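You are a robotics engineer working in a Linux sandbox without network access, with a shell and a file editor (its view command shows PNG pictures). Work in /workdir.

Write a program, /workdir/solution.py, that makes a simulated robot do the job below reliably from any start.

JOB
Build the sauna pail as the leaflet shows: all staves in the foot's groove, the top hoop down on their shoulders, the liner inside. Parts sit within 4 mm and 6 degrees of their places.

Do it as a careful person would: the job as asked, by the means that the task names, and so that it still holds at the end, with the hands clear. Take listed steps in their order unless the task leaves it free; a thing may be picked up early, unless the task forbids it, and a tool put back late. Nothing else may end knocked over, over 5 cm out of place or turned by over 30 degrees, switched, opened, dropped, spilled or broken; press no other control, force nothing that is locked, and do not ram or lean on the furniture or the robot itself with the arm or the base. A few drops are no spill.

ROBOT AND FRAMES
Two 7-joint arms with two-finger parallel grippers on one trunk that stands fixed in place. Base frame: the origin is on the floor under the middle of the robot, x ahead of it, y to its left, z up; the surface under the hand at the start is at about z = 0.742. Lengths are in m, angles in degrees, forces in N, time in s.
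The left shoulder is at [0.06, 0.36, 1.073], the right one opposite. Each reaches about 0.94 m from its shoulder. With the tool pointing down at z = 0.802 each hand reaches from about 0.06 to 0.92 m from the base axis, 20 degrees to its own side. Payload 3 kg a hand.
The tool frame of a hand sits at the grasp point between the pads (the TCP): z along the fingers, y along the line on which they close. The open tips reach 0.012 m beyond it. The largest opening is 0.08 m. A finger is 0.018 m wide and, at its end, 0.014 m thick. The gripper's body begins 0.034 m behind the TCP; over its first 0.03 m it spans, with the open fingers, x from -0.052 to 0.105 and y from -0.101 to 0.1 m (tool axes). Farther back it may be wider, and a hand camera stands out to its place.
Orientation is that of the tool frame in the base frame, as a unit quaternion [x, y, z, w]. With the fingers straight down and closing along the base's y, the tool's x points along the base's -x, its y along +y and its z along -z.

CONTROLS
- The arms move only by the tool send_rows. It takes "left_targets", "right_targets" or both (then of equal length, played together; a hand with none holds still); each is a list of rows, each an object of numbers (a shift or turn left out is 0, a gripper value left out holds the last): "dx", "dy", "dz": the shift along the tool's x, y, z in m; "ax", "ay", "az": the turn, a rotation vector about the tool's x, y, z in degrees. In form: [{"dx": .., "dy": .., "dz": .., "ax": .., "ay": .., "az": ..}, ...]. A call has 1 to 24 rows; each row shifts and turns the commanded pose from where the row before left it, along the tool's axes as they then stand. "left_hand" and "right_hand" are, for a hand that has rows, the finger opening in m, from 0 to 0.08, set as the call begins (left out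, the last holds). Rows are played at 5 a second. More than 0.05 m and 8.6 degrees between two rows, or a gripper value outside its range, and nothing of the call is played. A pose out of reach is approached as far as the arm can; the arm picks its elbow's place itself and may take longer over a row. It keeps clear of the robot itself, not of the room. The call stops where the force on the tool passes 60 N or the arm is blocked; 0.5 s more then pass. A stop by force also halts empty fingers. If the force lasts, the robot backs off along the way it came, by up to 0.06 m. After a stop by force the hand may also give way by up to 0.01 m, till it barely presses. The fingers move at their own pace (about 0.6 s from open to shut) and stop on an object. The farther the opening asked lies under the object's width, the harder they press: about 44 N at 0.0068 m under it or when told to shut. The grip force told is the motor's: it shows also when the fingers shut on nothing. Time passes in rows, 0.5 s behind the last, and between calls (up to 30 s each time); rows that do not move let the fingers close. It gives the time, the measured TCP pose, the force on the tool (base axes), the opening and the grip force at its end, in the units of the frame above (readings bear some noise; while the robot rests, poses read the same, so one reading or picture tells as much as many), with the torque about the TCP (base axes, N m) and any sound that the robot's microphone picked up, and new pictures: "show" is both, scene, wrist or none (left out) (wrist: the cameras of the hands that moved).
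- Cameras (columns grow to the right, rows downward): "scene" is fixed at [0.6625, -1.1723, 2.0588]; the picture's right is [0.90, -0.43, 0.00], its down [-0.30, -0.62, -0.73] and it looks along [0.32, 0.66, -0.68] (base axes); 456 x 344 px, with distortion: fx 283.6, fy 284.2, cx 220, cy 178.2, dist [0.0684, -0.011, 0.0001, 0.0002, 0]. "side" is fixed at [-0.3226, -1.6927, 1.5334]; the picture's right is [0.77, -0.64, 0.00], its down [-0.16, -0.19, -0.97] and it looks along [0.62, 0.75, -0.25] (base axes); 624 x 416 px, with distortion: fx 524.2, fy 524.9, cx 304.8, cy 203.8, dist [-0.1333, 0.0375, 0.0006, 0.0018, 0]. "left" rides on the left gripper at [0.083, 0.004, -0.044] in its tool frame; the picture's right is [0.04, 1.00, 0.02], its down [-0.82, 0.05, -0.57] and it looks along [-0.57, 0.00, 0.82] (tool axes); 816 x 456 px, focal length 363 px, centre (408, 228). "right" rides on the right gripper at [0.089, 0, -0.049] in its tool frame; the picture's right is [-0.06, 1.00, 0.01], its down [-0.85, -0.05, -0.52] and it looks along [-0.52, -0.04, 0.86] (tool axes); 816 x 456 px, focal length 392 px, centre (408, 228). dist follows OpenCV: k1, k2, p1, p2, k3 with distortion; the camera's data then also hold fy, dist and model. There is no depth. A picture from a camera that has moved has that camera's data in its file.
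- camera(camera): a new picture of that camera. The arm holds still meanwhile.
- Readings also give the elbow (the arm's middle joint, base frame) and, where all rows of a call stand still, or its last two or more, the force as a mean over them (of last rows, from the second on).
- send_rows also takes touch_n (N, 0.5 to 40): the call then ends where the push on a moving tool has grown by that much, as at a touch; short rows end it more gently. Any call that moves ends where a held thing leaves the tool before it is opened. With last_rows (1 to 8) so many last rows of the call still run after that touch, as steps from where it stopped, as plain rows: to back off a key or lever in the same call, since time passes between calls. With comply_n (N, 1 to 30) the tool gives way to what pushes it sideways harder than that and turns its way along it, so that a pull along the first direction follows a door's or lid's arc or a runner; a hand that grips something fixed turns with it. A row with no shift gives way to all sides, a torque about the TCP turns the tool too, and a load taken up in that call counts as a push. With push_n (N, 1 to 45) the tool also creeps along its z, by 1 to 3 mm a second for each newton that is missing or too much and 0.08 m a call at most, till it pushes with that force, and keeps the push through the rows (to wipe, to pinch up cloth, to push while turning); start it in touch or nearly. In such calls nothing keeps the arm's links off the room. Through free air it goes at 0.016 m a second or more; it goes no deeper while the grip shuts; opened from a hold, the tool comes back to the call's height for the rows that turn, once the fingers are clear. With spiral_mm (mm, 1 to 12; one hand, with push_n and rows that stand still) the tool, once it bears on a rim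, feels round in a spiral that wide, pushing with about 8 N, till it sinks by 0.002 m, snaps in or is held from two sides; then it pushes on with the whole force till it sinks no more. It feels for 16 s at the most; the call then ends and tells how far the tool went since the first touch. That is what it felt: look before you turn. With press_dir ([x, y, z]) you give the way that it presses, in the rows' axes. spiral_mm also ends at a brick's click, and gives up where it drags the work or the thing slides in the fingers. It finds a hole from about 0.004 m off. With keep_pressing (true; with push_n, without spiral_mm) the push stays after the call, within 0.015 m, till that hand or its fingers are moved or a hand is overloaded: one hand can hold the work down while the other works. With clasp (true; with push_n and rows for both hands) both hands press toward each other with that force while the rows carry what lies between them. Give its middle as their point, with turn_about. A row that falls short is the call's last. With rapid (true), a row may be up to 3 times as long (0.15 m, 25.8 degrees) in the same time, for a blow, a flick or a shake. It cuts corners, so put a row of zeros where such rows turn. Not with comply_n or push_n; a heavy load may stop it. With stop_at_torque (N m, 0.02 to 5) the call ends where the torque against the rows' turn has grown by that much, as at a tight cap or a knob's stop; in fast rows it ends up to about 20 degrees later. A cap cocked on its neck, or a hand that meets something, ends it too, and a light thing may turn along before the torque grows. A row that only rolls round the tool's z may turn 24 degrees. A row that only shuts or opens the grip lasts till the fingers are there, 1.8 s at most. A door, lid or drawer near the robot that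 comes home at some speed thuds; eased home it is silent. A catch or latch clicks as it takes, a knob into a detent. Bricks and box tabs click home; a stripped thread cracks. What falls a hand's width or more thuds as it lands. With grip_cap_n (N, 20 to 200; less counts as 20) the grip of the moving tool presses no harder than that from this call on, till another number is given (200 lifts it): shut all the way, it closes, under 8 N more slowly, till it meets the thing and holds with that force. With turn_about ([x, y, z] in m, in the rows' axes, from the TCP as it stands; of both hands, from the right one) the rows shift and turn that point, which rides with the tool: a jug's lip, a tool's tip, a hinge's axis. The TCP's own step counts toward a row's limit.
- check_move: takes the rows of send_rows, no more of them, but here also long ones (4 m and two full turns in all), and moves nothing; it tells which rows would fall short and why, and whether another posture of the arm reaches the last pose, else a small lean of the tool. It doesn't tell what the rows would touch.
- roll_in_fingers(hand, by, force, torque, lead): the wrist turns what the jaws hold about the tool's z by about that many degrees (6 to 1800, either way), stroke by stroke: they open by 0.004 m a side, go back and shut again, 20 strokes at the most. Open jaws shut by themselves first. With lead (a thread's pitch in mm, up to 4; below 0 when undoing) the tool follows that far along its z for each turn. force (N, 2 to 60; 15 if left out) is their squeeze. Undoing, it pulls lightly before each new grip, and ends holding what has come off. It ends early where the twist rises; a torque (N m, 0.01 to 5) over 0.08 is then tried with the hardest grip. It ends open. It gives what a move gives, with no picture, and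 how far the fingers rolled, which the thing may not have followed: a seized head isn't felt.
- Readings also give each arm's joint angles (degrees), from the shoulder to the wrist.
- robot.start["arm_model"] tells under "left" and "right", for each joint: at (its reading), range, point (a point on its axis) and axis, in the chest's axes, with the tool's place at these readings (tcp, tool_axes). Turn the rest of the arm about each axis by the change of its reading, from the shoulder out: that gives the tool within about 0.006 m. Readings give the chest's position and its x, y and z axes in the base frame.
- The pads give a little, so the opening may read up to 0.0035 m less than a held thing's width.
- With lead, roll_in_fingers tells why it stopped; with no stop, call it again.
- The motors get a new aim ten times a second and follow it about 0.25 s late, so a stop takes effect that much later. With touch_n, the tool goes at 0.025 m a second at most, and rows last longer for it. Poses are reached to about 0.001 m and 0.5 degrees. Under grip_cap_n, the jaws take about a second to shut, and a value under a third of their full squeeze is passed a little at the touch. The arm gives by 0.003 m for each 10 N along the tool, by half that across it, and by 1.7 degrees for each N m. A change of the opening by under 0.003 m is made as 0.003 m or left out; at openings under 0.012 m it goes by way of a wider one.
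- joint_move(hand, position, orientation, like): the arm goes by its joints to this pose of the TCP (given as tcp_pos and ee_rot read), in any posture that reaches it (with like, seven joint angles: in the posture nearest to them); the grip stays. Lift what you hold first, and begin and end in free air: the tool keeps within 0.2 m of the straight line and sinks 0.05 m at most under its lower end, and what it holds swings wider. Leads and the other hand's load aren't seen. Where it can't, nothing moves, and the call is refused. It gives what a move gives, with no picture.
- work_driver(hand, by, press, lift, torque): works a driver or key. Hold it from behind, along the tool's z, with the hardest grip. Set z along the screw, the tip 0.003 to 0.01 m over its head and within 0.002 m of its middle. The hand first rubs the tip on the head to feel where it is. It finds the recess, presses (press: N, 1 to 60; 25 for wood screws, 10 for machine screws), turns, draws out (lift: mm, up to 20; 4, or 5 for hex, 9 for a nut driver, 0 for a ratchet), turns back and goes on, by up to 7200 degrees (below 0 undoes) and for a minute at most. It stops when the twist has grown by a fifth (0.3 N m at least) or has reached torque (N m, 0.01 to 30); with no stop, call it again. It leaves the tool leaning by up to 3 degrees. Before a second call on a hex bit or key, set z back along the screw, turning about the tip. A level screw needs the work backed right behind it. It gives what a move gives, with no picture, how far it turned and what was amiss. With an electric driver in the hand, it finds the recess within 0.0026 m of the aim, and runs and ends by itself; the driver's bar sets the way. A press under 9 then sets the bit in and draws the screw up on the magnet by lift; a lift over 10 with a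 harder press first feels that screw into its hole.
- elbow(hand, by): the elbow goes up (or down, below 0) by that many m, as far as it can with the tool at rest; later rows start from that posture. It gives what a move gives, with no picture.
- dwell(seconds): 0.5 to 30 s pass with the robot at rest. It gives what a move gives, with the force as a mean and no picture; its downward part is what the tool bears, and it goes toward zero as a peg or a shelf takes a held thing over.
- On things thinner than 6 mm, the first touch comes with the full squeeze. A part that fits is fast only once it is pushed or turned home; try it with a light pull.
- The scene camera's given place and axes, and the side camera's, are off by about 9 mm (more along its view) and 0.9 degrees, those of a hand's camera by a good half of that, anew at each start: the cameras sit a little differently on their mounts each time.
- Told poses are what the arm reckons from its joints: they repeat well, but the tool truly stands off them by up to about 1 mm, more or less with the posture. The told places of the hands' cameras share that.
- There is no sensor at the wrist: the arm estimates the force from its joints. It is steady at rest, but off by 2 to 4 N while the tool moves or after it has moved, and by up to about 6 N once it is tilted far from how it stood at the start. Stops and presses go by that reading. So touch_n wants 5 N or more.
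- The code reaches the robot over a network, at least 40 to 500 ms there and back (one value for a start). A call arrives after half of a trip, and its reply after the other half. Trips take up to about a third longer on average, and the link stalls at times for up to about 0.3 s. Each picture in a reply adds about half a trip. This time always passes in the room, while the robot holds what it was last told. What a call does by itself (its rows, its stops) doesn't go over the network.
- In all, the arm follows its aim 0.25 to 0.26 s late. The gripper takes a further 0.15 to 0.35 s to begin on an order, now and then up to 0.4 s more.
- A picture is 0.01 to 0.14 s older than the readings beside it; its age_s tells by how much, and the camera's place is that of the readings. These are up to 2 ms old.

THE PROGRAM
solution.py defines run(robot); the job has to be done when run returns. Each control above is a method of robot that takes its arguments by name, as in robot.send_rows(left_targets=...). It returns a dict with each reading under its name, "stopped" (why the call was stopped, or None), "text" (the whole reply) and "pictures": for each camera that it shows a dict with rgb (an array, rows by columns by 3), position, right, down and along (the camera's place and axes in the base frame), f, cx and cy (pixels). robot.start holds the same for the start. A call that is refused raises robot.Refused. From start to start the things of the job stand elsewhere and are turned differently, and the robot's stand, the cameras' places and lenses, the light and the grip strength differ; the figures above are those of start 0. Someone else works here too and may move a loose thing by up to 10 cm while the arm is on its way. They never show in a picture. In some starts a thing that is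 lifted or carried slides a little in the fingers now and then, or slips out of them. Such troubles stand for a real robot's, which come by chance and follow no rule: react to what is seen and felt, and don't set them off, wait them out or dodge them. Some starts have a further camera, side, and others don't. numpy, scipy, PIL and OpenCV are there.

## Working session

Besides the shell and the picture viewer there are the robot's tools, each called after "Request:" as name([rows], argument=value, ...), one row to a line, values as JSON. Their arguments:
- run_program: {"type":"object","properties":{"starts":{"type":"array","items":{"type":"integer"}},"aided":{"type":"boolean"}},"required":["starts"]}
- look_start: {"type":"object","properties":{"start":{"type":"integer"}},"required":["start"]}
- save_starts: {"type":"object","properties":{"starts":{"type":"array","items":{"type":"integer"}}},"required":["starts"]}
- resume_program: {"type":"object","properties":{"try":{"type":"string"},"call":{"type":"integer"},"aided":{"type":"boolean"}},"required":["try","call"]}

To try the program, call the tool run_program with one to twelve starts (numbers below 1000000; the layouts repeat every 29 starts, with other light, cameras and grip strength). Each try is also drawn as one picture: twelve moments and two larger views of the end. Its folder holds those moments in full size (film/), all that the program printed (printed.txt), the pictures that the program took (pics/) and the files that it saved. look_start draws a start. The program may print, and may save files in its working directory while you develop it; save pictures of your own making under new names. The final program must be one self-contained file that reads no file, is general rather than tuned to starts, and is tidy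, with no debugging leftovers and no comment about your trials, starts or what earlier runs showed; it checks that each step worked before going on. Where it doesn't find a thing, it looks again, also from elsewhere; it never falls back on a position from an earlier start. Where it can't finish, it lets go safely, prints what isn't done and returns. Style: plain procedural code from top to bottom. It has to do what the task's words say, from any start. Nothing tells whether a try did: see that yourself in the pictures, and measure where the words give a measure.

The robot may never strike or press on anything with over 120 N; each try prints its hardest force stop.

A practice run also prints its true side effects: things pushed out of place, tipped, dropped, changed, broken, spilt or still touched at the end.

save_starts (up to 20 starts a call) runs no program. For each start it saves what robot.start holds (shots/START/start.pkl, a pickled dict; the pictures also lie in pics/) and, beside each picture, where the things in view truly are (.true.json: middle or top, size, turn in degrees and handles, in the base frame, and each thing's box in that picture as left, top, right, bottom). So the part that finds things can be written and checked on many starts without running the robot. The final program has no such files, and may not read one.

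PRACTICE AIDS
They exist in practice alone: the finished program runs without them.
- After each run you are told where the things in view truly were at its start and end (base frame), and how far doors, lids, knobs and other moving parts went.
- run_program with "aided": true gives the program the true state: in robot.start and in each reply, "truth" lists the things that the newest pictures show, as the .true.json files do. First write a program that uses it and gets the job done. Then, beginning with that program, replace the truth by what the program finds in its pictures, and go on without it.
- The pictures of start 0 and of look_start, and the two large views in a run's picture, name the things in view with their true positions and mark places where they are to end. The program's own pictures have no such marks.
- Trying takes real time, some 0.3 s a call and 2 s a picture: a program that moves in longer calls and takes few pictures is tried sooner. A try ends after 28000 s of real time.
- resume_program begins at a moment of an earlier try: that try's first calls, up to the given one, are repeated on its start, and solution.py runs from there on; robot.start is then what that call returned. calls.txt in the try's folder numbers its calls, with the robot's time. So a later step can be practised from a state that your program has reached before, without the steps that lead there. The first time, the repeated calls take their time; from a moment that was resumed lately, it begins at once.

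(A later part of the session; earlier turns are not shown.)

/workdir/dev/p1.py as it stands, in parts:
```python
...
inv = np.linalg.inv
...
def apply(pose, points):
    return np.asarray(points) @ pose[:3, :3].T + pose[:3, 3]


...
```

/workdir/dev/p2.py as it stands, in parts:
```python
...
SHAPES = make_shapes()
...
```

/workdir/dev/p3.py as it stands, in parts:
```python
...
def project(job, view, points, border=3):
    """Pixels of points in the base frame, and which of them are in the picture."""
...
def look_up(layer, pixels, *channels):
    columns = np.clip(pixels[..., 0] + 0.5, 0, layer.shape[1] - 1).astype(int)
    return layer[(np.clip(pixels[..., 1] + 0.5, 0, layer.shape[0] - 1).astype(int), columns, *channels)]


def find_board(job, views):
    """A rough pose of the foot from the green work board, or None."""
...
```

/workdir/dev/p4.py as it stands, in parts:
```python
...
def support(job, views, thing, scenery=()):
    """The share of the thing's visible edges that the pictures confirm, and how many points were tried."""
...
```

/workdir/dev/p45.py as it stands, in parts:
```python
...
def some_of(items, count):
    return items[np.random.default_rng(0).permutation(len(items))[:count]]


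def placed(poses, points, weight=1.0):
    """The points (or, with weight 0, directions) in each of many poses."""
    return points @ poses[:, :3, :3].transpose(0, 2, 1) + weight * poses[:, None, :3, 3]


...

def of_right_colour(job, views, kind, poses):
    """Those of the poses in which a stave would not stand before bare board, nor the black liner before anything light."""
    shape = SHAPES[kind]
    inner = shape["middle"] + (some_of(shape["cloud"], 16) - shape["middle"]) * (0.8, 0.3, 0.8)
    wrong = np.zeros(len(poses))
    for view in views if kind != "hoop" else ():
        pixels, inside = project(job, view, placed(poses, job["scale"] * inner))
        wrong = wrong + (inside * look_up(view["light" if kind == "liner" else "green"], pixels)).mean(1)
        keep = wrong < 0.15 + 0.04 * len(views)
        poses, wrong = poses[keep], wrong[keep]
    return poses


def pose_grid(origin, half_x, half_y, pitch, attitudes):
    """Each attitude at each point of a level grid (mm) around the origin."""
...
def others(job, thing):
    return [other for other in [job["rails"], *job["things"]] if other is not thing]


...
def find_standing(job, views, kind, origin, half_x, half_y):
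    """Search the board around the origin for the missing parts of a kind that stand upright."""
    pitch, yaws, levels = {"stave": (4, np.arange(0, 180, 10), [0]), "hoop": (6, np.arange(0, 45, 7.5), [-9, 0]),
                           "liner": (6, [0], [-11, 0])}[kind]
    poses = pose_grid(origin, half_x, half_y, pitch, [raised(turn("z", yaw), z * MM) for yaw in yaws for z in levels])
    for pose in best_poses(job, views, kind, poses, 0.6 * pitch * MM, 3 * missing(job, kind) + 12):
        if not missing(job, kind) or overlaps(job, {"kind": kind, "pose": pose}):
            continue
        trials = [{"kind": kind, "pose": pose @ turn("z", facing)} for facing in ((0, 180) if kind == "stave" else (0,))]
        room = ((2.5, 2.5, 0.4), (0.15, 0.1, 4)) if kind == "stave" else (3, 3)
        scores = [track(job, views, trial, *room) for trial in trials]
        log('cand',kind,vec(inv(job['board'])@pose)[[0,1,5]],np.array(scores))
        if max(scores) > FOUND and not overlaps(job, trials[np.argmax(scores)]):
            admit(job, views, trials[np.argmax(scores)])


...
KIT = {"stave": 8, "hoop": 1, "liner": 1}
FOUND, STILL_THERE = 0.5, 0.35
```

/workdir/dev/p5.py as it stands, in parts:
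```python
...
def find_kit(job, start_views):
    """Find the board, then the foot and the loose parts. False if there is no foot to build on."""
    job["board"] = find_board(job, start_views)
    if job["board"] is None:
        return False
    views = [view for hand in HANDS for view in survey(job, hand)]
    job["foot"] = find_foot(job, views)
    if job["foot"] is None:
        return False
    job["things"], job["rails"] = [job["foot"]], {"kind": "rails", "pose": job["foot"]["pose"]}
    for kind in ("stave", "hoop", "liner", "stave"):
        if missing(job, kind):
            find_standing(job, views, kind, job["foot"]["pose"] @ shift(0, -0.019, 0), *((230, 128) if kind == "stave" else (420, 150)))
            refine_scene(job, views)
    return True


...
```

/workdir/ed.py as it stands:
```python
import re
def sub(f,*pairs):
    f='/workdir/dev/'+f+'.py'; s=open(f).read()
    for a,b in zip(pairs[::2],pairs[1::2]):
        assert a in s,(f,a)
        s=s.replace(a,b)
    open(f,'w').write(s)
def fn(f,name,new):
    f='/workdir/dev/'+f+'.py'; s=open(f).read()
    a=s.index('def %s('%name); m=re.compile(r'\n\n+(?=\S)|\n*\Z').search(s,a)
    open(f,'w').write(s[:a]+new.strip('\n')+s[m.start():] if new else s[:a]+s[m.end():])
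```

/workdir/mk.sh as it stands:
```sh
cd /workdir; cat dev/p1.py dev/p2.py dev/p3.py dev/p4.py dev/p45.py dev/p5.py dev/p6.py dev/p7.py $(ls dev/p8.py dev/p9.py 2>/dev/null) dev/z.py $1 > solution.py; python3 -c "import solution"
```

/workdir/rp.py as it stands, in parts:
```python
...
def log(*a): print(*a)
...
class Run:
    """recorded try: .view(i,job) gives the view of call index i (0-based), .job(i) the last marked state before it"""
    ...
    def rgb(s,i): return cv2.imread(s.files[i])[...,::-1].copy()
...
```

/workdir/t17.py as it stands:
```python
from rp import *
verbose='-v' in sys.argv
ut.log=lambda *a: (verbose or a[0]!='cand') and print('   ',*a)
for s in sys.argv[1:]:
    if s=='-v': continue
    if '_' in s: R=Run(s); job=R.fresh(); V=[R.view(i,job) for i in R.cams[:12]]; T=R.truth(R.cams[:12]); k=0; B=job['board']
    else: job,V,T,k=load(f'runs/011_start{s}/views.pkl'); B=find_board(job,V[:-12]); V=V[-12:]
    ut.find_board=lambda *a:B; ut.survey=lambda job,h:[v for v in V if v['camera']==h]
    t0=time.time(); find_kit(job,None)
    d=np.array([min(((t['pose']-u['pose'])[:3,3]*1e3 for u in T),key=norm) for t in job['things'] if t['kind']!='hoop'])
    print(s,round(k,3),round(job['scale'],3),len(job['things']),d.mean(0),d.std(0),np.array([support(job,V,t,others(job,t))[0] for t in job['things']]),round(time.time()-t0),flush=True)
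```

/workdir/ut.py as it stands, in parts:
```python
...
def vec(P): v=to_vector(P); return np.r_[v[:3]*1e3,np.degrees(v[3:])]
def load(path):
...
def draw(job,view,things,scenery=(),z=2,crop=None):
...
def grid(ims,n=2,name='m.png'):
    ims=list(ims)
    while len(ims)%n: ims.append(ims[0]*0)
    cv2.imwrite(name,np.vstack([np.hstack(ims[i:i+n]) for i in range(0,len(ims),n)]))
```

```bash
cd /workdir && cat > t18.py <<'E'
from rp import *
ims=[]
ut.log=lambda *a:0
for s in (13,16):
    job,V,T,k=load(f'runs/011_start{s}/views.pkl'); B=find_board(job,V[:-12]); V=V[-12:]
    ut.find_board=lambda *a:B; ut.survey=lambda job,h:[v for v in V if v['camera']==h]
    find_kit(job,None)
    L=[t for t in job['things']+T if t['kind']=='liner']
    print([vec(inv(job['board'])@l['pose']) for l in L])
    print([np.array(support(job,[v],L[0],others(job,L[0]))) for v in V])
    for v in V[2:5]: ims.append(draw(job,v,L[:1],z=1,crop=(apply(L[0]['pose'],[0,0,.06]),420,400)))
grid(ims,3)
E
python3 t18.py
```

```text
[array([301.93,  -6.75,  -1.66,  -0.22,  -0.23,  -2.07]), array([301.39,  -8.51,   1.25,   0.04,   0.01,  19.57])]
[array([ 0.38, 65.  ]), array([ 0.44, 62.  ]), array([ 0.56, 90.5 ]), array([ 0.71, 90.  ]), array([ 0.63, 78.  ]), array([ 0.69, 20.  ]), array([0., 0.]), array([0., 0.]), array([ 0.3, 22. ]), array([0., 0.]), array([0., 0.]), array([ 0.5, 47. ])]
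[array([237.4 , 113.49,  -0.16,   0.02,   0.04, -18.56])]
[array([ 0.72, 60.  ]), array([ 0.59, 66.  ]), array([ 0.73, 83.  ]), array([ 0.71, 81.  ]), array([ 0.69, 82.5 ]), array([ 0.56, 41.  ]), array([0., 0.]), array([0.05, 1.  ]), array([ 0.72, 18.5 ]), array([0., 0.]), array([0., 0.]), array([ 0.65, 47.5 ])]
```

View /workdir/m.png

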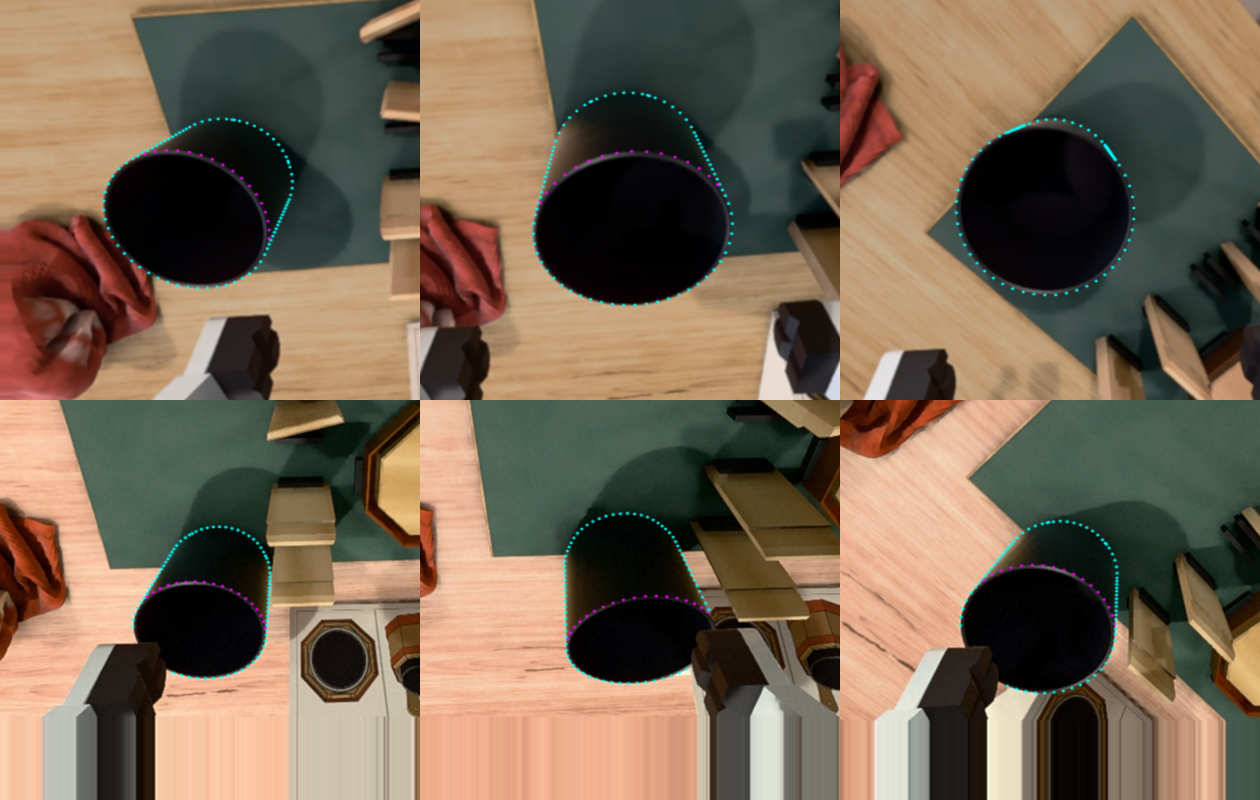

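```bash
cd /workdir && python3 - <<'E'
from ed import *
fn('p45','of_right_colour','''
def of_right_colour(job, views, kind, poses):
    """Those of the poses in which the views would not see bare board on a stave, nor mostly light on the black liner."""
    shape = SHAPES[kind]
    inner = shape["middle"] + (some_of(shape["cloud"], 16) - shape["middle"]) * (0.8, 0.3, 0.8)
    layer, share = ("light", 0.4) if kind == "liner" else ("green", 0.06)
    wrong, seen = np.zeros(len(poses)), np.zeros(len(poses))
    for view in views if kind != "hoop" else ():
        pixels, inside = project(job, view, placed(poses, job["scale"] * inner))
        wrong, seen = wrong + (inside * look_up(view[layer], pixels)).mean(1), seen + inside.mean(1)
        keep = wrong < 0.15 + share * len(views)
        poses, wrong, seen = poses[keep], wrong[keep], seen[keep]
    return poses[wrong < 0.15 + share * seen]
''')
sub('p45','''if max(scores) > FOUND and not''','''if max(scores) > (0.4 if kind == "liner" else FOUND) and not''')
sub('p5','''for kind in ("stave", "hoop", "liner", "stave"):''','''for kind in 2 * list(KIT):''')
E
(python3 t17.py -v 13 0 7 12 > /tmp/a13 & python3 t17.py -v 18 2 10 16 012_start3 > /tmp/a18; wait); cat /tmp/a13 /tmp/a18 | awk '/cand/{n++; if ($0 ~ /liner/) print; next} /foot|pads/{next} {print n, $0; n=0}' | cut -c1-200; sh mk.sh
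```

```text
    cand liner [300.  -7.   0.] [0.47]
22 13 0.97 0.97 11 [ 0.77 -0.57 -1.6 ] [0.66 0.59 0.47] [0.76 0.79 0.86 0.85 0.8  0.84 0.84 0.79 0.83 0.59 0.77] 57
    cand liner [330. -91.   0.] [0.76]
10 0 1.0 0.999 11 [-0.84  0.29  0.08] [0.43 0.33 0.25] [0.76 0.85 0.83 0.78 0.87 0.78 0.84 0.78 0.79 0.72 0.79] 37
    cand liner [336. -13.   0.] [0.84]
10 7 0.959 0.954 11 [-0.1   0.97  0.4 ] [0.44 0.59 0.27] [0.87 0.9  0.9  0.93 0.91 0.91 0.88 0.89 0.87 0.84 0.85] 35
    cand liner [282.  83.  -0.] [0.81]
10 12 0.97 0.968 11 [0.39 0.12 0.74] [0.48 0.57 0.16] [0.77 0.83 0.85 0.78 0.83 0.84 0.87 0.82 0.77 0.73 0.83] 37
    cand liner [ 306. -109.   -0.] [0.86]
10 18 1.015 1.014 11 [-0.42  0.17  0.06] [0.35 0.42 0.15] [0.81 0.83 0.84 0.88 0.89 0.86 0.84 0.83 0.84 0.76 0.88] 35
    cand liner [ 288. -109.   -0.] [0.87]
10 2 1.031 1.03 11 [0.1  0.24 0.42] [0.24 0.26 0.15] [0.86 0.91 0.91 0.9  0.86 0.89 0.89 0.9  0.89 0.87 0.89] 38
    cand liner [294.   5.  -0.] [0.77]
10 10 1.008 1.009 11 [ 0.54 -0.04 -0.02] [0.26 0.43 0.16] [0.82 0.87 0.88 0.85 0.87 0.87 0.85 0.81 0.87 0.82 0.8 ] 36
    cand liner [240. 113.  -0.] [0.77]
10 16 1.014 1.015 11 [ 0.37 -0.02 -0.05] [0.3  0.34 0.25] [0.81 0.87 0.85 0.87 0.81 0.87 0.86 0.84 0.85 0.81 0.79] 37
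    cand liner [ 258. -151.    0.] [0.59]
10 012_start3 0 1.003 11 [ 0.47 -1.12 -0.65] [0.53 0.25 0.37] [0.73 0.81 0.77 0.8  0.76 0.82 0.79 0.81 0.74 0.72 0.67] 38
```

Request:
run_program(starts=[3,13,7], aided=true)

```text
start 3: the program ran to its end; ended at 507 s after 284 calls; force stops 0; side effects: none; picture: runs/013_start3/film.png
truly, at the start (base frame, m): long handle stave middle [0.809, -0.133, 0.833], turned 82.0 degrees; pail stave middle [0.766, -0.41, 0.8], turned -99.0 degrees; pail stave middle [0.703, -0.4, 0.8], turned -99.0 degrees; pail stave middle [0.623, -0.367, 0.8], turned 85.0 degrees; pail stave middle [0.578, -0.381, 0.8], turned 81.0 degrees; pail stave middle [0.62, -0.104, 0.8], turned 81.0 degrees; pail stave middle [0.683, -0.114, 0.8], turned 81.0 degrees; pail stave middle [0.724, -0.123, 0.8], turned -92.0 degrees; copper top hoop middle [0.805, -0.009, 0.756], turned 146.0 degrees; black pail liner middle [0.525, -0.496, 0.798], turned 131.0 degrees
truly, at the end (base frame, m): long handle stave middle [0.776, -0.27, 0.837], turned 81.0 degrees; pail stave middle [0.659, -0.299, 0.804], turned -54.0 degrees; pail stave middle [0.702, -0.326, 0.804], turned -9.0 degrees; pail stave middle [0.722, -0.194, 0.804], turned 171.0 degrees; pail stave middle [0.673, -0.207, 0.804], turned -144.0 degrees; pail stave middle [0.765, -0.22, 0.804], turned 126.0 degrees; pail stave middle [0.751, -0.314, 0.804], turned 36.0 degrees; pail stave middle [0.647, -0.25, 0.804], turned -99.0 degrees; copper top hoop middle [0.709, -0.26, 0.858], turned 126.0 degrees; black pail liner middle [0.525, -0.496, 0.798], turned 131.0 degrees; folded blue t-shirt middle [0.526, -0.944, 0.767], turned -98.0 degrees; folded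 yellow t-shirt middle [0.537, -0.942, 0.745], turned -100.0 degrees; red t-shirt middle [0.76, -0.794, 0.767], its own corners (two of the hem, then the upper outer ends) [[0.681, -0.787, 0.737], [0.754, -0.789, 0.737], [0.794, -0.899, 0.736], [0.718, -0.71, 0.736]], the middle of its top edge [0.84, -0.829, 0.74], 21% lying open

start 13: the program ran to its end; ended at 476 s after 309 calls; force stops 0; side effects: none; picture: runs/013_start13/film.png
truly, at the start (base frame, m): long handle stave middle [0.716, -0.004, 0.84], turned 87.0 degrees; pail stave middle [0.84, -0.01, 0.808], turned 87.0 degrees; pail stave middle [0.765, -0.278, 0.808], turned -93.0 degrees; pail stave middle [0.68, -0.264, 0.808], turned 78.0 degrees; pail stave middle [0.618, -0.27, 0.808], turned 106.0 degrees; pail stave middle [0.655, -0.001, 0.808], turned 87.0 degrees; pail stave middle [0.827, -0.281, 0.808], turned 87.0 degrees; pail stave middle [0.778, -0.007, 0.808], turned -93.0 degrees; copper top hoop middle [0.855, 0.19, 0.762], turned -68.0 degrees; black pail liner middle [0.738, -0.443, 0.806], turned -73.0 degrees; pail foot middle [0.759, -0.142, 0.771], turned -93.0 degrees; pail work board middle [0.741, -0.141, 0.76], turned -93.0 degrees
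truly, at the end (base frame, m): long handle stave middle [0.823, -0.146, 0.844], turned 87.0 degrees; pail stave middle [0.717, -0.093, 0.812], turned -138.0 degrees; pail stave middle [0.756, -0.206, 0.812], turned -3.0 degrees; pail stave middle [0.712, -0.184, 0.812], turned -48.0 degrees; pail stave middle [0.695, -0.137, 0.812], turned -93.0 degrees; pail stave middle [0.802, -0.19, 0.812], turned 41.0 degrees; pail stave middle [0.808, -0.098, 0.812], turned 132.0 degrees; pail stave middle [0.764, -0.077, 0.812], turned 177.0 degrees; copper top hoop middle [0.855, 0.191, 0.762], turned -69.0 degrees; black pail liner middle [0.738, -0.443, 0.806], turned -73.0 degrees; pail foot middle [0.759, -0.141, 0.771], turned -93.0 degrees; pail work board middle [0.741, -0.141, 0.76], turned -93.0 degrees; pail leaflet middle [1.053, -0.099, 0.878], turned -91.0 degrees; folded blue t-shirt middle [0.647, -0.842, 0.777], turned -91.0 degrees; folded yellow t-shirt middle [0.657, -0.838, 0.756], turned -94.0 degrees

start 7: the program ran to its end; ended at 308 s after 165 calls; force stops 0; side effects: the hand isn't clear of pl stave6; picture: runs/013_start7/film.png
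truly, at the start (base frame, m): long handle stave middle [0.595, 0.181, 0.845], turned -77.0 degrees; pail stave middle [0.659, 0.196, 0.811], turned 103.0 degrees; pail stave middle [0.789, -0.071, 0.811], turned -77.0 degrees; pail stave middle [0.725, -0.086, 0.811], turned 103.0 degrees; pail stave middle [0.667, -0.123, 0.811], turned 103.0 degrees; pail stave middle [0.828, -0.068, 0.811], turned 95.0 degrees; pail stave middle [0.788, 0.226, 0.811], turned 103.0 degrees; pail stave middle [0.723, 0.211, 0.811], turned -77.0 degrees; copper top hoop middle [0.629, 0.396, 0.765], turned -156.0 degrees; black pail liner middle [0.807, -0.264, 0.81], turned -95.0 degrees; pail foot middle [0.744, 0.067, 0.771], turned -77.0 degrees; pail work board middle [0.724, 0.063, 0.759], turned -77.0 degrees
truly, at the end (base frame, m): long handle stave middle [0.811, 0.083, 0.849], turned 103.0 degrees; pail stave middle [0.707, 0.009, 0.815], turned -32.0 degrees; pail stave middle [0.789, -0.071, 0.811], turned -77.0 degrees; pail stave middle [0.803, 0.032, 0.815], turned 58.0 degrees; pail stave middle [0.667, -0.123, 0.811], turned 103.0 degrees; pail stave middle [0.828, -0.068, 0.811], turned 95.0 degrees; pail stave middle [0.787, 0.227, 0.811], turned 103.0 degrees; pail stave middle [0.76, 0.0, 0.815], turned 13.0 degrees; copper top hoop middle [0.629, 0.396, 0.765], turned -156.0 degrees; black pail liner middle [0.807, -0.264, 0.81], turned -95.0 degrees; pail foot middle [0.744, 0.067, 0.771], turned -77.0 degrees; pail work board middle [0.724, 0.063, 0.759], turned -77.0 degrees; pail leaflet middle [1.057, 0.03, 0.877], turned -84.0 degrees
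```

```bash
cd /workdir; cut -c1-210 runs/013_start7/log.txt | grep -v cand | tail -42; echo; grep -v -E 'cand|views|TRUE|check|held' runs/013_start13/log.txt | cut -c1-230
```

```text
[112] views [  0.26   0.96   0.04   0.09  -0.02   0.05   0.74 150.  ] [ -0.28   0.71  -0.29  -0.03   0.05  -0.01   0.73 120.5 ] [ 0.07 -0.07 -0.  ]
[112]    TRUE held, predicted err [-0.   -0.97  0.68] yaw -0.6 tilt 0.1 1
[112] held 0.87 [-0.44  0.3   0.36 -1.12 -0.05  0.22] [ 0.85 39.  ] [ 0.81 57.5 ]
[112]    TRUE held, seen err [0.51 0.27 0.36] yaw -0.7 tilt 1.0 1
[117] views [  0.35   1.16  -0.12   0.1   -0.02   0.04   0.78 140.  ] [ -0.27   1.02  -0.06   0.06   0.04   0.     0.79 137.5 ] [-0.03  0.05 -0.03]
[117]    TRUE held, predicted err [0.1  0.23 0.13] yaw -0.6 tilt 0.3 0
[117] held 0.85 [ 0.33  0.11  0.21 -0.21 -0.07 -0.27] [ 0.78 67.5 ] [ 0.86 58.5 ]
[117]    TRUE held, seen err [-0.13  0.47 -0.14] yaw -0.3 tilt 0.5 0
[120]   stop l 238.6 stopped in row 11 (left hand): touch l [0.8, -0.3, 2.4] 0.0067 
[120] depth (0, 0) -0.6
[126] views [  0.33   1.24  -0.16   0.1   -0.03   0.03   0.78 140.  ] [ -0.43   0.74   0.03   0.02   0.04  -0.01   0.78 117.5 ] [ 0.09 -0.03 -0.02]
[126] rest 0.84
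[126]    TRUE rest err [-0.53  1.09  1.  ] yaw 0.2 tilt 0.1 0
[126] misfit [ 0.13 -0.04  0.07]
[126] ===== stave 3 left w 8 cost 0.0  [-144.  -53. -180.] [  0.66   0.2    0.86 103.11   0.05  -0.03] [  0.71   0.01   0.86 -31.93   0.01   0.01]
[129] views [ 0.08  0.22  0.03 -0.    0.02 -0.    0.79 21.  ] [ 0.03 -0.03 -0.02]
[129] check st 0.91/88/0.0 st 0.83/86/0.0 ho 0.82/166/0.1
[132] views [ 0.28  0.63  0.49  0.05  0.01  0.01  0.82 34.  ] [ 0.07 -0.03 -0.05]
[132] check st 0.90/88/0.1 st 0.86/46/0.0 ho 0.86/62/0.1
[132]    TRUE before grasp err [ 0.74 -0.46  1.41] yaw 0.2 tilt 0.1 0
[139] views [  0.34   1.28  -0.19   0.1   -0.03   0.03   0.76 140.  ] [ -0.19   1.03  -0.17   0.03   0.06  -0.01   0.8  162.5 ] [ 0.07  0.02 -0.04]
[139]    TRUE held, predicted err [-0.45 -0.86 -0.02] yaw 0.1 tilt 0.1 1
[139] held 0.85 [-0.05  0.37 -0.31 -1.12  0.04  0.52] [ 0.84 83.  ] [ 0.8 57.5]
[139]    TRUE held, seen err [-0.45  0.41  0.25] yaw -0.4 tilt 1.0 1
[144] views [  0.33   1.23  -0.17   0.1   -0.04   0.04   0.75 117.  ] [ -0.08   1.07   0.21   0.05   0.05   0.02   0.83 162.  ] [ 0.06  0.1  -0.01]
[144]    TRUE held, predicted err [-0.12  0.36  0.62] yaw 0.1 tilt 0.1 0
[144] held 0.84 [-0.08  0.07  0.18 -0.13 -0.05 -0.11] [ 0.77 78.5 ] [ 0.86 58.  ]
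[144]    TRUE held, seen err [-0.01  0.53  0.44] yaw 0.2 tilt 0.2 0
[147]   stop l 284.3 stopped in row 11 (left hand): touch l [1.9, -0.9, 1.6] 0.007 
[147] depth (0, 0) 0.3
[153] views [  0.34   1.23  -0.2    0.1   -0.03   0.03   0.76 105.5 ] [ -0.03   1.12  -0.4    0.     0.06  -0.02   0.84 163.5 ] [0.15 0.02 0.01]
[153] rest 0.87
[153]    TRUE rest err [-0.63  0.62  1.3 ] yaw 0.1 tilt 0.1 0
[153] misfit [0.49 0.27 0.11]
[153] ===== stave 4 left w 8 cost 0.0  [-145.   79. -180.] [  0.79   0.23   0.86 -76.86   0.05   0.02] [  0.68   0.05   0.86 103.11   0.01   0.01]
[156] views [ -0.29   0.46  -0.14  -0.09   0.08  -0.01   0.85 194.5 ] [0.15 0.01 0.04]
[156] check st 0.87/88/0.1 st 0.45/6/0.0
[159] views [ -0.47   0.43  -0.02  -0.08   0.1   -0.02   0.87 148.5 ] [ 0.22 -0.01  0.03]
[159] check st 0.88/88/0.0
[159]    TRUE before grasp err [0.93 0.39 1.48] yaw 0.2 tilt 0.0 0
[162]   stop l 306.6 stopped in row 4 (left hand): the held thing left the tool; the commanded pose is now the measured one [1.1, -0.6, 1.5] 0.0 
[162] TROUBLE

[38] foot [0.75 0.61] [array([  2.56,   0.35, -10.36,   0.26,   0.22,   0.22]), array([ 0.61, -0.59,  0.78,  0.12,  0.03,  0.6 ])]
[38] pads [-3.26 -0.15  0.77] (0.7486324572757566, 52.0)
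[38] pads [ 1.3   1.24 -1.77] (0.8935341446329308, 52.0)
[38] foot [0.69 0.68] [array([ 2.31,  2.93, -8.1 ,  0.52,  0.36,  0.33]), array([ 1.95, -0.51, -1.33,  0.08, -0.1 ,  0.82])]
[38] scale 0.9687152640727313 [array([ 3.85,  2.19, -9.99,  0.4 ,  0.01,  0.2 ]), array([ 1.5 , -1.14, -0.11, -0.02, -0.06,  0.76])]
[38] ===== handle 0 right w 6 cost 1.7  [-135.  -50. -180.] [ 0.72 -0.01  0.9  87.5  14.97 -0.66] [ 0.82 -0.15  0.91 87.37 14.96 -0.64]
[60]   stop r 116.9 stopped in row 11 (right hand): touch  [-0.6, -1.8, 1.0] 0.0063 
[60] depth (0, 0) -0.6
[66] rest 0.78
[66] misfit [ 1.43 -0.11  0.31]
[66] ===== stave 1 right w 7 cost 1.9  [-135. -111. -180.] [ 0.65 -0.01  0.85 87.54 24.95 -0.98] [  0.8   -0.19   0.86  42.34  16.81 -18.43]
[87]   stop r 157.3 stopped in row 11 (right hand): touch  [0.3, -0.9, 1.2] 0.0063 
[87] depth (0, 0) -0.1
[93] rest 0.74
[93] misfit [ 0.77 -0.81  0.74]
[93] ===== stave 2 right w 7 cost 0.0  [135.  12.   0.] [ 0.77 -0.28  0.85 87.44  0.02 -0.  ] [  0.76  -0.21   0.85 177.28  -0.03   0.04]
[114]   stop r 195.3 stopped in row 11 (right hand): touch  [-1.7, -0.9, 0.4] 0.0079 
[114] depth (0, 0) -0.7
[120] rest 0.73
[120] misfit [ 0.44 -1.5   0.3 ]
[120] ===== stave 3 right w 7 cost 0.0  [126. -73. 170.] [ 0.68 -0.26  0.85 77.86  0.    0.08] [  0.71  -0.19   0.85 -47.74  -0.03   0.04]
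[141]   stop r 235.0 stopped in row 10 (right hand): touch  [-0.5, -1.0, 1.7] 0.0066 
[141] depth (0, 0) 0.6
[147] rest 0.73
[147] misfit [0.45 0.58 0.49]
[147] ===== stave 4 right w 7 cost 0.0  [ 135. -134. -161.] [  0.62  -0.27   0.85 -73.67  -0.04   0.09] [ 0.7  -0.14  0.85 87.23 -0.03  0.04]
[169]   stop r 275.0 stopped in row 11 (right hand): touch  [0.6, 0.0, 0.8] 0.0063 
[169] depth (0, 0) 0.0
[175] rest 0.83
[175] misfit [0.59 0.16 0.23]
[175] ===== stave 7 right w 7 cost 1.7  [ 135.   74. -180.] [  0.83  -0.27   0.85  87.43 -14.98   0.67] [  0.8   -0.09   0.86 132.19 -11.14 -10.03]
[196]   stop r 311.9 stopped in row 9 (right hand): touch l [-1.0, -1.2, 0.1] 0.0066 
[196] depth (0, 0) 1.9
[202] rest 0.74
[202] misfit [0.87 2.79 0.54]
[202] ===== stave 6 right w 7 cost 1.0  [-135.   12.    0.] [ 0.78 -0.01  0.85 87.52 14.98 -0.68] [  0.76  -0.08   0.86  -2.89  -0.78 -14.94]
[223]   stop r 349.6 stopped in row 10 (right hand): touch  [-0.5, -1.6, 1.6] 0.0063 
[223] depth (0, 0) -0.0
[229] rest 0.84
[229] misfit [ 0.69 -0.15  0.14]
[229] ===== stave 5 right w 55 cost 8.5 stop [-135.   74. -180.] [  0.84  -0.01   0.85  -2.53  -1.13 -25.02] [  0.64  -0.14   0.85 177.37   1.12  25.02]
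[251]   stop r 391.6 stopped in row 8 (right hand): touch l [-0.5, -0.1, -0.1] 0.0545 
[251] depth (0, 0) 1.8
[257] rest 0.79
[257] misfit [1.49 2.55 0.75]
[257] ===== stave 5 right w 7 cost 0.0  [  -0. -122.   -0.] [ 0.64 -0.14  0.85 86.97 -0.34 -0.5 ] [ 0.72 -0.09  0.85 42.   -0.03  0.04]
[260] LOST stave [  -0.23 -121.99    2.38    0.56   -0.29   -0.41]
[269] ===== stave 5 right w 7 cost 0.0  [   4. -120.   -1.] [ 0.64 -0.14  0.85 86.69 -0.03  0.02] [ 0.72 -0.09  0.85 41.96 -0.03  0.04]
[290]   stop r 451.1 stopped in row 10 (right hand): touch  [0.3, -0.8, 1.1] 0.0066 
[290] depth (0, 0) 0.6
[296] rest 0.82
[296] misfit [0.41 0.53 0.38]
[296] ===== hoop None left w 2 cost 1.9  [-335.   79.   24.] [  0.79   0.22   0.77  66.87 -12.24   7.34] [ 0.69 -0.14  0.86 87.   -8.02  0.46]
[306] TROUBLE
```

```bash
cd /workdir && sed -n '/^\[246\]/,/^\[272\]/p;/^\[296\] =====/,$p' runs/013_start13/log.txt | cut -c1-200;  grep -v -E 'cand|views|TRUE|check|held|stop .* touch|depth \(0, 0|rest' runs/013_start3/log.txt | cut -c1-200; python3 - <<'E'
from rp import *
for d,a,b in (('013_start7',158,165),('013_start13',302,310)):
    R=Run(d)
    for i in range(a,min(b,len(R.rec))):
        n,k,r=R.rec[i]
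        if n!='camera': print(i,n,{x:(len(y) if isinstance(y,list) else y) for x,y in k.items()},r['time_s'],r['left_tcp_pos'],r['left_gripper_width'],r['left_grip_force'],r['left_wrist_force'],r['stopped'])
    print(R.rec[-4][2]['text'][:1500])
A=Run('013_start7');B=Run('013_start13')
grid([R.rgb(i)[...,::-1] for R in (A,B) for i in (R.cams[-4],R.cams[-2])])
E
```

```text
[296] ===== hoop None left w 2 cost 1.9  [-335.   79.   24.] [  0.79   0.22   0.77  66.87 -12.24   7.34] [ 0.69 -0.14  0.86 87.   -8.02  0.46]
[300] views [-0.52 -0.54 -1.36  0.12  0.13 -0.07  0.    0.  ] [-0.75 -0.18 -0.38]
[300] check ho 0.81/199/0.1
[303] views [-1.58 -1.09 -0.87  0.12  0.01 -0.07  0.    0.  ] [-0.75 -0.18 -0.38]
[303] check ho 0.83/150/0.1
[303]    TRUE before grasp err [ 0.37 -0.43 -1.69] yaw -0.1 tilt 6.5 6
[306] TROUBLE
[38] foot [0.71 0.58] [array([-1.63, -2.09, -1.62,  0.29,  0.19, -0.38]), array([-3.6 , -2.74, -2.93, -0.14,  0.03, -0.18])]
[38] pads [-0.37  0.66 -0.16] (0.6995426112736114, 51.0)
[38] pads [0.74 0.04 0.45] (0.7257165901021465, 52.0)
[38] foot [0.68 0.67] [array([-0.71, -1.47, -1.68,  0.39,  0.07, -0.18]), array([-3.42, -3.87, -2.9 , -0.29, -0.01, -0.14])]
[38] scale 1.002927796437721 [array([-0.5 , -1.4 , -1.91,  0.41,  0.02, -0.07]), array([-3.22, -4.25, -2.65, -0.43, -0.07,  0.09])]
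[38] ===== handle 0 right w 6 cost 0.6  [-140.   76. -179.] [ 0.81 -0.13  0.9  82.11 14.8  -2.14] [ 0.78 -0.27  0.9  81.35 14.8  -2.25]
[66] misfit [0.24 0.92 0.37]
[66] ===== stave 1 right w 7 cost 1.9  [-140.  -51. -180.] [ 0.68 -0.12  0.85 81.41 24.71 -3.75] [  0.75  -0.32   0.85  36.38  14.8  -20.12]
[93] misfit [ 0.96 -0.94  0.22]
[93] ===== stave 2 right w 7 cost 0.0  [140.  13.   0.] [ 0.71 -0.4   0.84 81.46 -0.03 -0.19] [  0.7   -0.33   0.85 171.39  -0.03   0.01]
[120] misfit [0.91 0.1  0.9 ]
[120] ===== stave 3 right w 7 cost 0.0  [140.  76.   0.] [ 0.77 -0.41  0.84 81.48 -0.05 -0.09] [  0.66  -0.3    0.85 126.38  -0.03   0.01]
[147] misfit [0.5  0.39 0.43]
[147] ===== stave 4 right w 7 cost 0.0  [-137.   -9.    7.] [ 0.73 -0.12  0.84 88.45 -0.04  0.01] [ 0.65 -0.25  0.85 81.33 -0.03  0.01]
[174] misfit [0.98 0.23 0.26]
[174] ===== stave 7 right w 7 cost 2.4  [-140. -115. -180.] [  0.62  -0.11   0.85  81.35 -24.73   3.72] [  0.77  -0.22   0.85 126.31 -20.18 -14.8 ]
[201] misfit [0.87 1.24 0.46]
[201] ===== stave 6 right w 7 cost 0.2  [ 120.  -72. -176.] [ 0.62 -0.37  0.85 85.15  7.92 -0.81] [  0.72  -0.2    0.85 171.19   1.19   7.91]
[228] misfit [0.89 0.37 0.47]
[228] ===== stave 5 right w 7 cost 0.2  [ 140. -115.  180.] [  0.58  -0.38   0.84 -98.7   -0.01  -0.11] [ 0.67 -0.21  0.85 36.19 -0.03  0.01]
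[256] misfit [0.44 0.92 0.38]
[256] ===== hoop None right w 2 cost 0.0  [-262.   54.   20.] [  0.73  -0.02   0.77 100.91  -0.1   -0.07] [ 0.64 -0.25  0.85 81.21 -0.03  0.01]
[282] misfit [ 1.63 17.43  2.94]
[282] ===== end
159 send_rows {'left_targets': 8, 'touch_n': 8} 303.7 [0.7869, 0.2277, 0.8579] 0.024 0.1 [1.9, -0.6, 1.4] None
160 send_rows {'left_targets': 1, 'left_hand': 0.0} 305.1 [0.787, 0.2277, 0.8582] 0.007 48.0 [2.6, -0.7, 1.7] None
161 send_rows {'left_targets': 4} 306.6 [0.7866, 0.2277, 0.8876] 0.0 37.0 [1.1, -0.6, 1.5] stopped in row 4 (left hand): the held thing left the tool; the commanded pose is now the measured one
time_s: 306.6
left_tcp_pos: [0.7866, 0.2277, 0.8876]
left_ee_rot: [0.619, 0.785, 0.001, 0.002]
left_wrist_force: [1.1, -0.6, 1.5]
left_moment: [-0.04, 0.05, -0.05]
left_gripper_width: 0.0
left_grip_force: 37.0
left_joint angles: [10.7, 45.5, -0.6, 77.7, 0.5, 56.6, -66.4]
left_elbow: [0.338, 0.3078, 1.2359]
right_tcp_pos: [0.451, -0.3515, 1.0359]
right_ee_rot: [-0.452, 0.865, 0.101, 0.193]
right_wrist_force: [1.3, 1.0, 1.3]
right_moment: [-0.23, 0.24, -0.07]
right_gripper_width: 0.0797
right_grip_force: 0.1
right_joint angles: [-12.4, -30.9, 7.3, 157.9, 36.9, 46.1, -85.4]
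right_elbow: [-0.0268, -0.33, 1.3858]
left joints allow a turn about the tool's z of: [160.0, -200.0]
chest position: [0.0001, 0.0001, 1.073]
chest axes: [[1.0, 0.0, 0.0], [0.0, 1.0, 0.0], [0.0, 0.0, 1.0]]
stopped in row 4 (left hand): the held thing left the tool; the commanded pose is now the measured one
303 send_rows {'left_targets': 8, 'touch_n': 8} 472.5 [0.7938, 0.2182, 0.775] 0.0182 0.1 [-1.4, 1.3, 0.2] None
304 send_rows {'left_targets': 1, 'left_hand': 0.0} 473.7 [0.7939, 0.2183, 0.7751] 0.002 59.8 [-1.7, 1.3, 0.5] None
305 send_rows {'left_targets': 4} 475.2 [0.7939, 0.2186, 0.8056] 0.0 39.4 [0.1, 1.7, -0.4] None
time_s: 475.2
left_tcp_pos: [0.7939, 0.2186, 0.8056]
left_ee_rot: [-0.546, 0.828, -0.056, -0.113]
left_wrist_force: [0.1, 1.7, -0.4]
left_moment: [-0.23, -0.07, -0.16]
left_gripper_width: 0.0
left_grip_force: 39.4
left_joint angles: [5.9, 59.6, 3.4, 64.4, 11.9, 62.2, 68.4]
left_elbow: [0.3721, 0.3229, 1.1621]
right_tcp_pos: [0.4526, -0.5617, 1.0331]
right_ee_rot: [-0.438, 0.872, 0.101, 0.194]
right_wrist_force: [-0.4, -0.6, 1.4]
right_moment: [0.01, -0.27, 0.01]
right_gripper_width: 0.0799
right_grip_force: 0.2
right_joint angles: [-18.1, -15.9, -16.8, 142.9, 25.6, 54.5, -103.1]
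right_elbow: [0.0429, -0.3792, 1.3989]
left joints allow a turn about the tool's z of: [300.0, -60.0]
chest position: [-0.0001, -0.0, 1.0731]
chest axes: [[1.0, 0.0, 0.0], [0.0, 1.0, 0.0], [0.0, 0.0, 1.0]]
```

View /workdir/m.png

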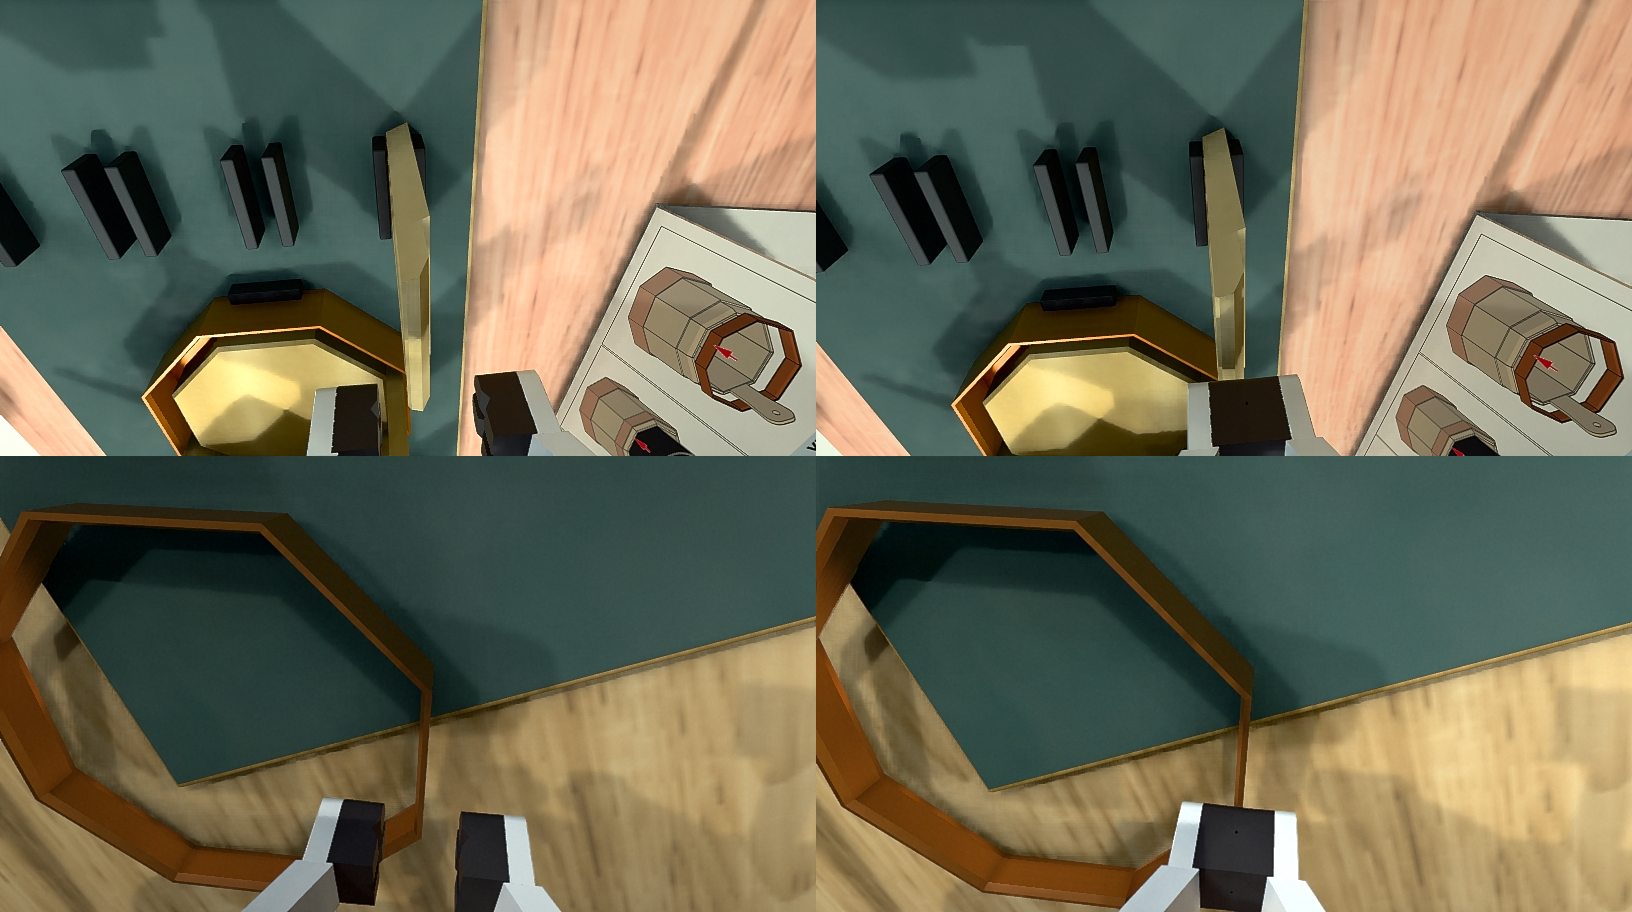

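```bash
cd /workdir && awk -F'[][]' '$2>=229 && $2<=272' runs/013_start13/log.txt | cut -c1-190; grep -E 'TRUE (before|rest)' runs/013_start13/log.txt | head -14
```

```text
[229] views [-2.31  0.86  0.07 -0.04  0.11 -0.02  0.52 43.  ] [ -0.99  -0.64  -1.34   0.04   0.15  -0.14   0.76 113.  ] [-0.19 -0.44 -0.31]
[229] rest 0.84
[229]    TRUE rest err [ 0.13  0.55 -0.78] yaw 0.1 tilt 0.1 0
[229] misfit [ 0.69 -0.15  0.14]
[229] ===== stave 5 right w 55 cost 8.5 stop [-135.   74. -180.] [  0.84  -0.01   0.85  -2.53  -1.13 -25.02] [  0.64  -0.14   0.85 177.37   1.12  25.02]
[232] views [-3.17  1.18 -0.54  0.01  0.11 -0.06  0.    0.  ] [-0.19 -0.44 -0.31]
[232] check st 0.66/38/0.2 ho 0.54/45/0.2
[235] views [-3.28  1.01 -0.7  -0.    0.08 -0.13  0.43 23.  ] [-0.36 -0.29 -0.33]
[235] check st 0.73/98/0.1 ho 0.62/68/0.1
[235]    TRUE before grasp err [-0.44  0.13 -0.73] yaw 0.3 tilt 0.0 0
[243] views [-3.43  1.49 -0.42 -0.    0.08 -0.13  0.    0.  ] [ -1.03  -0.67  -1.24   0.04   0.16  -0.13   0.8  112.  ] [-0.45 -0.28 -0.35]
[243]    TRUE held, predicted err [-1.89 -7.43 -1.66] yaw 0.1 tilt 0.3 1
[243] held 0.55 [ 4.37 -0.88 -3.93  0.3  -0.54 -0.05] [ 0.32 94.  ] [ 0.78 83.  ]
[243]    TRUE held, seen err [-3.01 -2.22  0.01] yaw 0.0 tilt 0.4 1
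[248] views [-2.5   1.57 -1.99 -0.01  0.12 -0.13  0.    0.  ] [ -1.1   -0.65  -1.17   0.04   0.17  -0.13   0.79 112.  ] [-0.52 -0.3  -0.36]
[248]    TRUE held, predicted err [-2.97 -1.44 -0.64] yaw 0.5 tilt 0.3 1
[248] held 0.7 [-1.79  0.14 -1.37 -0.89  0.78  0.36] [ 0.22 26.  ] [ 0.83 89.5 ]
[248]    TRUE held, seen err [-2.13 -1.92  1.5 ] yaw 0.6 tilt 1.5 1
[251]   stop r 391.6 stopped in row 8 (right hand): touch l [-0.5, -0.1, -0.1] 0.0545 
[251] depth (0, 0) 1.8
[257] views [-2.27  1.59 -1.99 -0.01  0.12 -0.13  0.    0.  ] [ -1.03  -0.7   -1.15   0.06   0.17  -0.13   0.8  112.  ] [-0.6  -0.31 -0.38]
[257] rest 0.79
[257]    TRUE rest err [-3.64 -2.45  2.07] yaw -0.0 tilt 0.6 0
[257] misfit [1.49 2.55 0.75]
[257] ===== stave 5 right w 7 cost 0.0  [  -0. -122.   -0.] [ 0.64 -0.14  0.85 86.97 -0.34 -0.5 ] [ 0.72 -0.09  0.85 42.   -0.03  0.04]
[260] views [ -1.64  -1.91   0.47   0.    -0.18  -0.29   0.59 109.5 ] [-0.86 -0.28 -0.37]
[260] check st 0.18/102/0.2 ho 0.72/135/0.2
[260] LOST stave [  -0.23 -121.99    2.38    0.56   -0.29   -0.41]
[269] views [ -0.45   0.37   0.26   0.17  -0.22  -0.09   0.57 119.5 ] [ -0.93   0.21   0.19  -0.05  -0.11  -0.04   0.6  141.5 ] [-0.53 -0.33 -0.42]
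[269] cand stave [   3.77 -121.99    0.  ] [0.79 0.56]
[269] ===== stave 5 right w 7 cost 0.0  [   4. -120.   -1.] [ 0.64 -0.14  0.85 86.69 -0.03  0.02] [ 0.72 -0.09  0.85 41.96 -0.03  0.04]
[272] views [ -1.66  -2.25   0.67   0.01  -0.22  -0.24   0.6  113.  ] [-0.68 -0.26 -0.44]
[272] check ho 0.73/134/0.0 st 0.77/102/0.1
[45]    TRUE before grasp err [-1.34 -0.71 -0.64] yaw 0.6 tilt 0.0 0
[66]    TRUE rest err [-0.   -0.06 -0.84] yaw 0.6 tilt 0.1 0
[72]    TRUE before grasp err [-1.42 -0.35 -0.62] yaw 0.4 tilt 0.1 0
[93]    TRUE rest err [ 0.2  -0.93 -1.65] yaw -0.2 tilt 0.6 0
[99]    TRUE before grasp err [-0.15  1.16 -0.73] yaw 0.5 tilt 0.0 0
[120]    TRUE rest err [ 0.84 -1.11 -2.17] yaw 0.2 tilt 0.3 0
[126]    TRUE before grasp err [-0.51 -1.51 -0.29] yaw -0.3 tilt 0.1 0
[147]    TRUE rest err [ 0.89 -0.09 -0.02] yaw -0.1 tilt 0.3 0
[153]    TRUE before grasp err [-1.49 -1.07 -0.65] yaw -0.0 tilt 0.1 0
[175]    TRUE rest err [ 0.52  0.94 -0.48] yaw 0.2 tilt 0.3 0
[181]    TRUE before grasp err [ 0.15 -0.45 -0.45] yaw 0.3 tilt 0.0 0
[202]    TRUE rest err [-0.25  0.15  1.98] yaw 0.3 tilt 0.6 0
[208]    TRUE before grasp err [ 0.8   0.31 -0.81] yaw 0.5 tilt 0.0 0
[229]    TRUE rest err [ 0.13  0.55 -0.78] yaw 0.1 tilt 0.1 0
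```

```bash
cd /workdir && cat > t18.py <<'E'
from rp import *
import re
ims=[]
for d in ('013_start13','013_start3','013_start7'):
    R=Run(d); job=R.job(38)
    E={'left':[],'right':[]}
    for l in open(R.d+'/log.txt'):
        m=re.match(r'\[(\d+)\] views (.*)',l)
        if not m: continue
        n=int(m[1]); arrs=[np.array(a.split(),float) for a in re.findall(r'\[([^\]]*)\]',m[2])][:-1]
        cams=[n-len(arrs)+j for j in range(len(arrs))]
        if any(R.rec[c][0]!='camera' for c in cams): continue
        for c,a in zip(cams,arrs):
            h=R.rec[c][1]['camera']; r=R.rec[cams[0]-1][2]
            Rm=Rotation.from_quat(r[h+'_ee_rot']).as_matrix()
            if a[7]>60 and a[6]>.5: E[h].append((Rm,a[:3],a[3:6],a[6]))
    for h in E:
        if len(E[h])<3: continue
        A=np.vstack([np.c_[e[0],np.eye(3)] for e in E[h]])
        for j,nm in ((1,'pos'),(2,'rot')):
            b=np.concatenate([e[j] for e in E[h]]); x=np.linalg.solve(A.T@A+.05*np.eye(6),A.T@b)
            print(d,h,len(E[h]),nm,'tool',x[:3],'base',x[3:],'res',(A@x-b).reshape(-1,3).std(0),'sup',round(np.mean([e[3] for e in E[h]]),2))
    for h,idx in (('right',R.cams[:6]),('left',R.cams[6:12])):
        V=[R.view(i,job) for i in idx]
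        v={**V[0],'rgb':np.mean([v['rgb'] for v in V],0).astype(np.uint8),'openings':{}}
        pads={'kind':'pads','pose':v['pose']}
        for sd in (-1,1): ims.append(draw({**job,'scale':1},v,[pads],z=3,crop=(apply(v['pose'],[.009,sd*.046,.005]),300,260)))
grid(ims,4)
E
python3 t18.py
```

```text
013_start13 left 27 pos tool [ 0.28 -0.7   0.73] base [-0.52 -0.46 -0.78] res [0.25 0.24 0.29] sup 0.75
013_start13 left 27 rot tool [0.05 0.06 0.03] base [ 0.02  0.07 -0.05] res [0.03 0.03 0.03] sup 0.75
013_start13 right 28 pos tool [ 1.99  1.21 -2.97] base [ 0.49 -0.58 -1.91] res [0.57 0.34 0.38] sup 0.66
013_start13 right 28 rot tool [ 0.04  0.07 -0.04] base [ 0.15  0.05 -0.14] res [0.07 0.12 0.09] sup 0.66
013_start3 left 27 pos tool [ 1.13 -0.57  0.45] base [-0.93  0.4  -0.88] res [0.5  0.69 0.63] sup 0.63
013_start3 left 27 rot tool [-0.1  -0.11  0.04] base [-0.04 -0.15  0.  ] res [0.08 0.13 0.02] sup 0.63
013_start3 right 33 pos tool [-0.06  0.54  0.9 ] base [ 0.05 -0.86  1.32] res [0.35 0.34 0.44] sup 0.7
013_start3 right 33 rot tool [-0.05 -0.04  0.01] base [-0.02  0.33 -0.02] res [0.12 0.05 0.08] sup 0.7
013_start7 left 18 pos tool [-0.31  0.16  1.65] base [-0.32  0.64  1.61] res [0.35 0.44 0.17] sup 0.82
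013_start7 left 18 rot tool [-0.   -0.02 -0.02] base [-0.01  0.05 -0.03] res [0.04 0.02 0.02] sup 0.82
013_start7 right 14 pos tool [1.54 0.93 3.21] base [1.16 0.51 3.57] res [0.15 0.43 0.27] sup 0.8
013_start7 right 14 rot tool [-0.07 -0.02  0.24] base [-0.07 -0.17  0.24] res [0.06 0.02 0.02] sup 0.8
```

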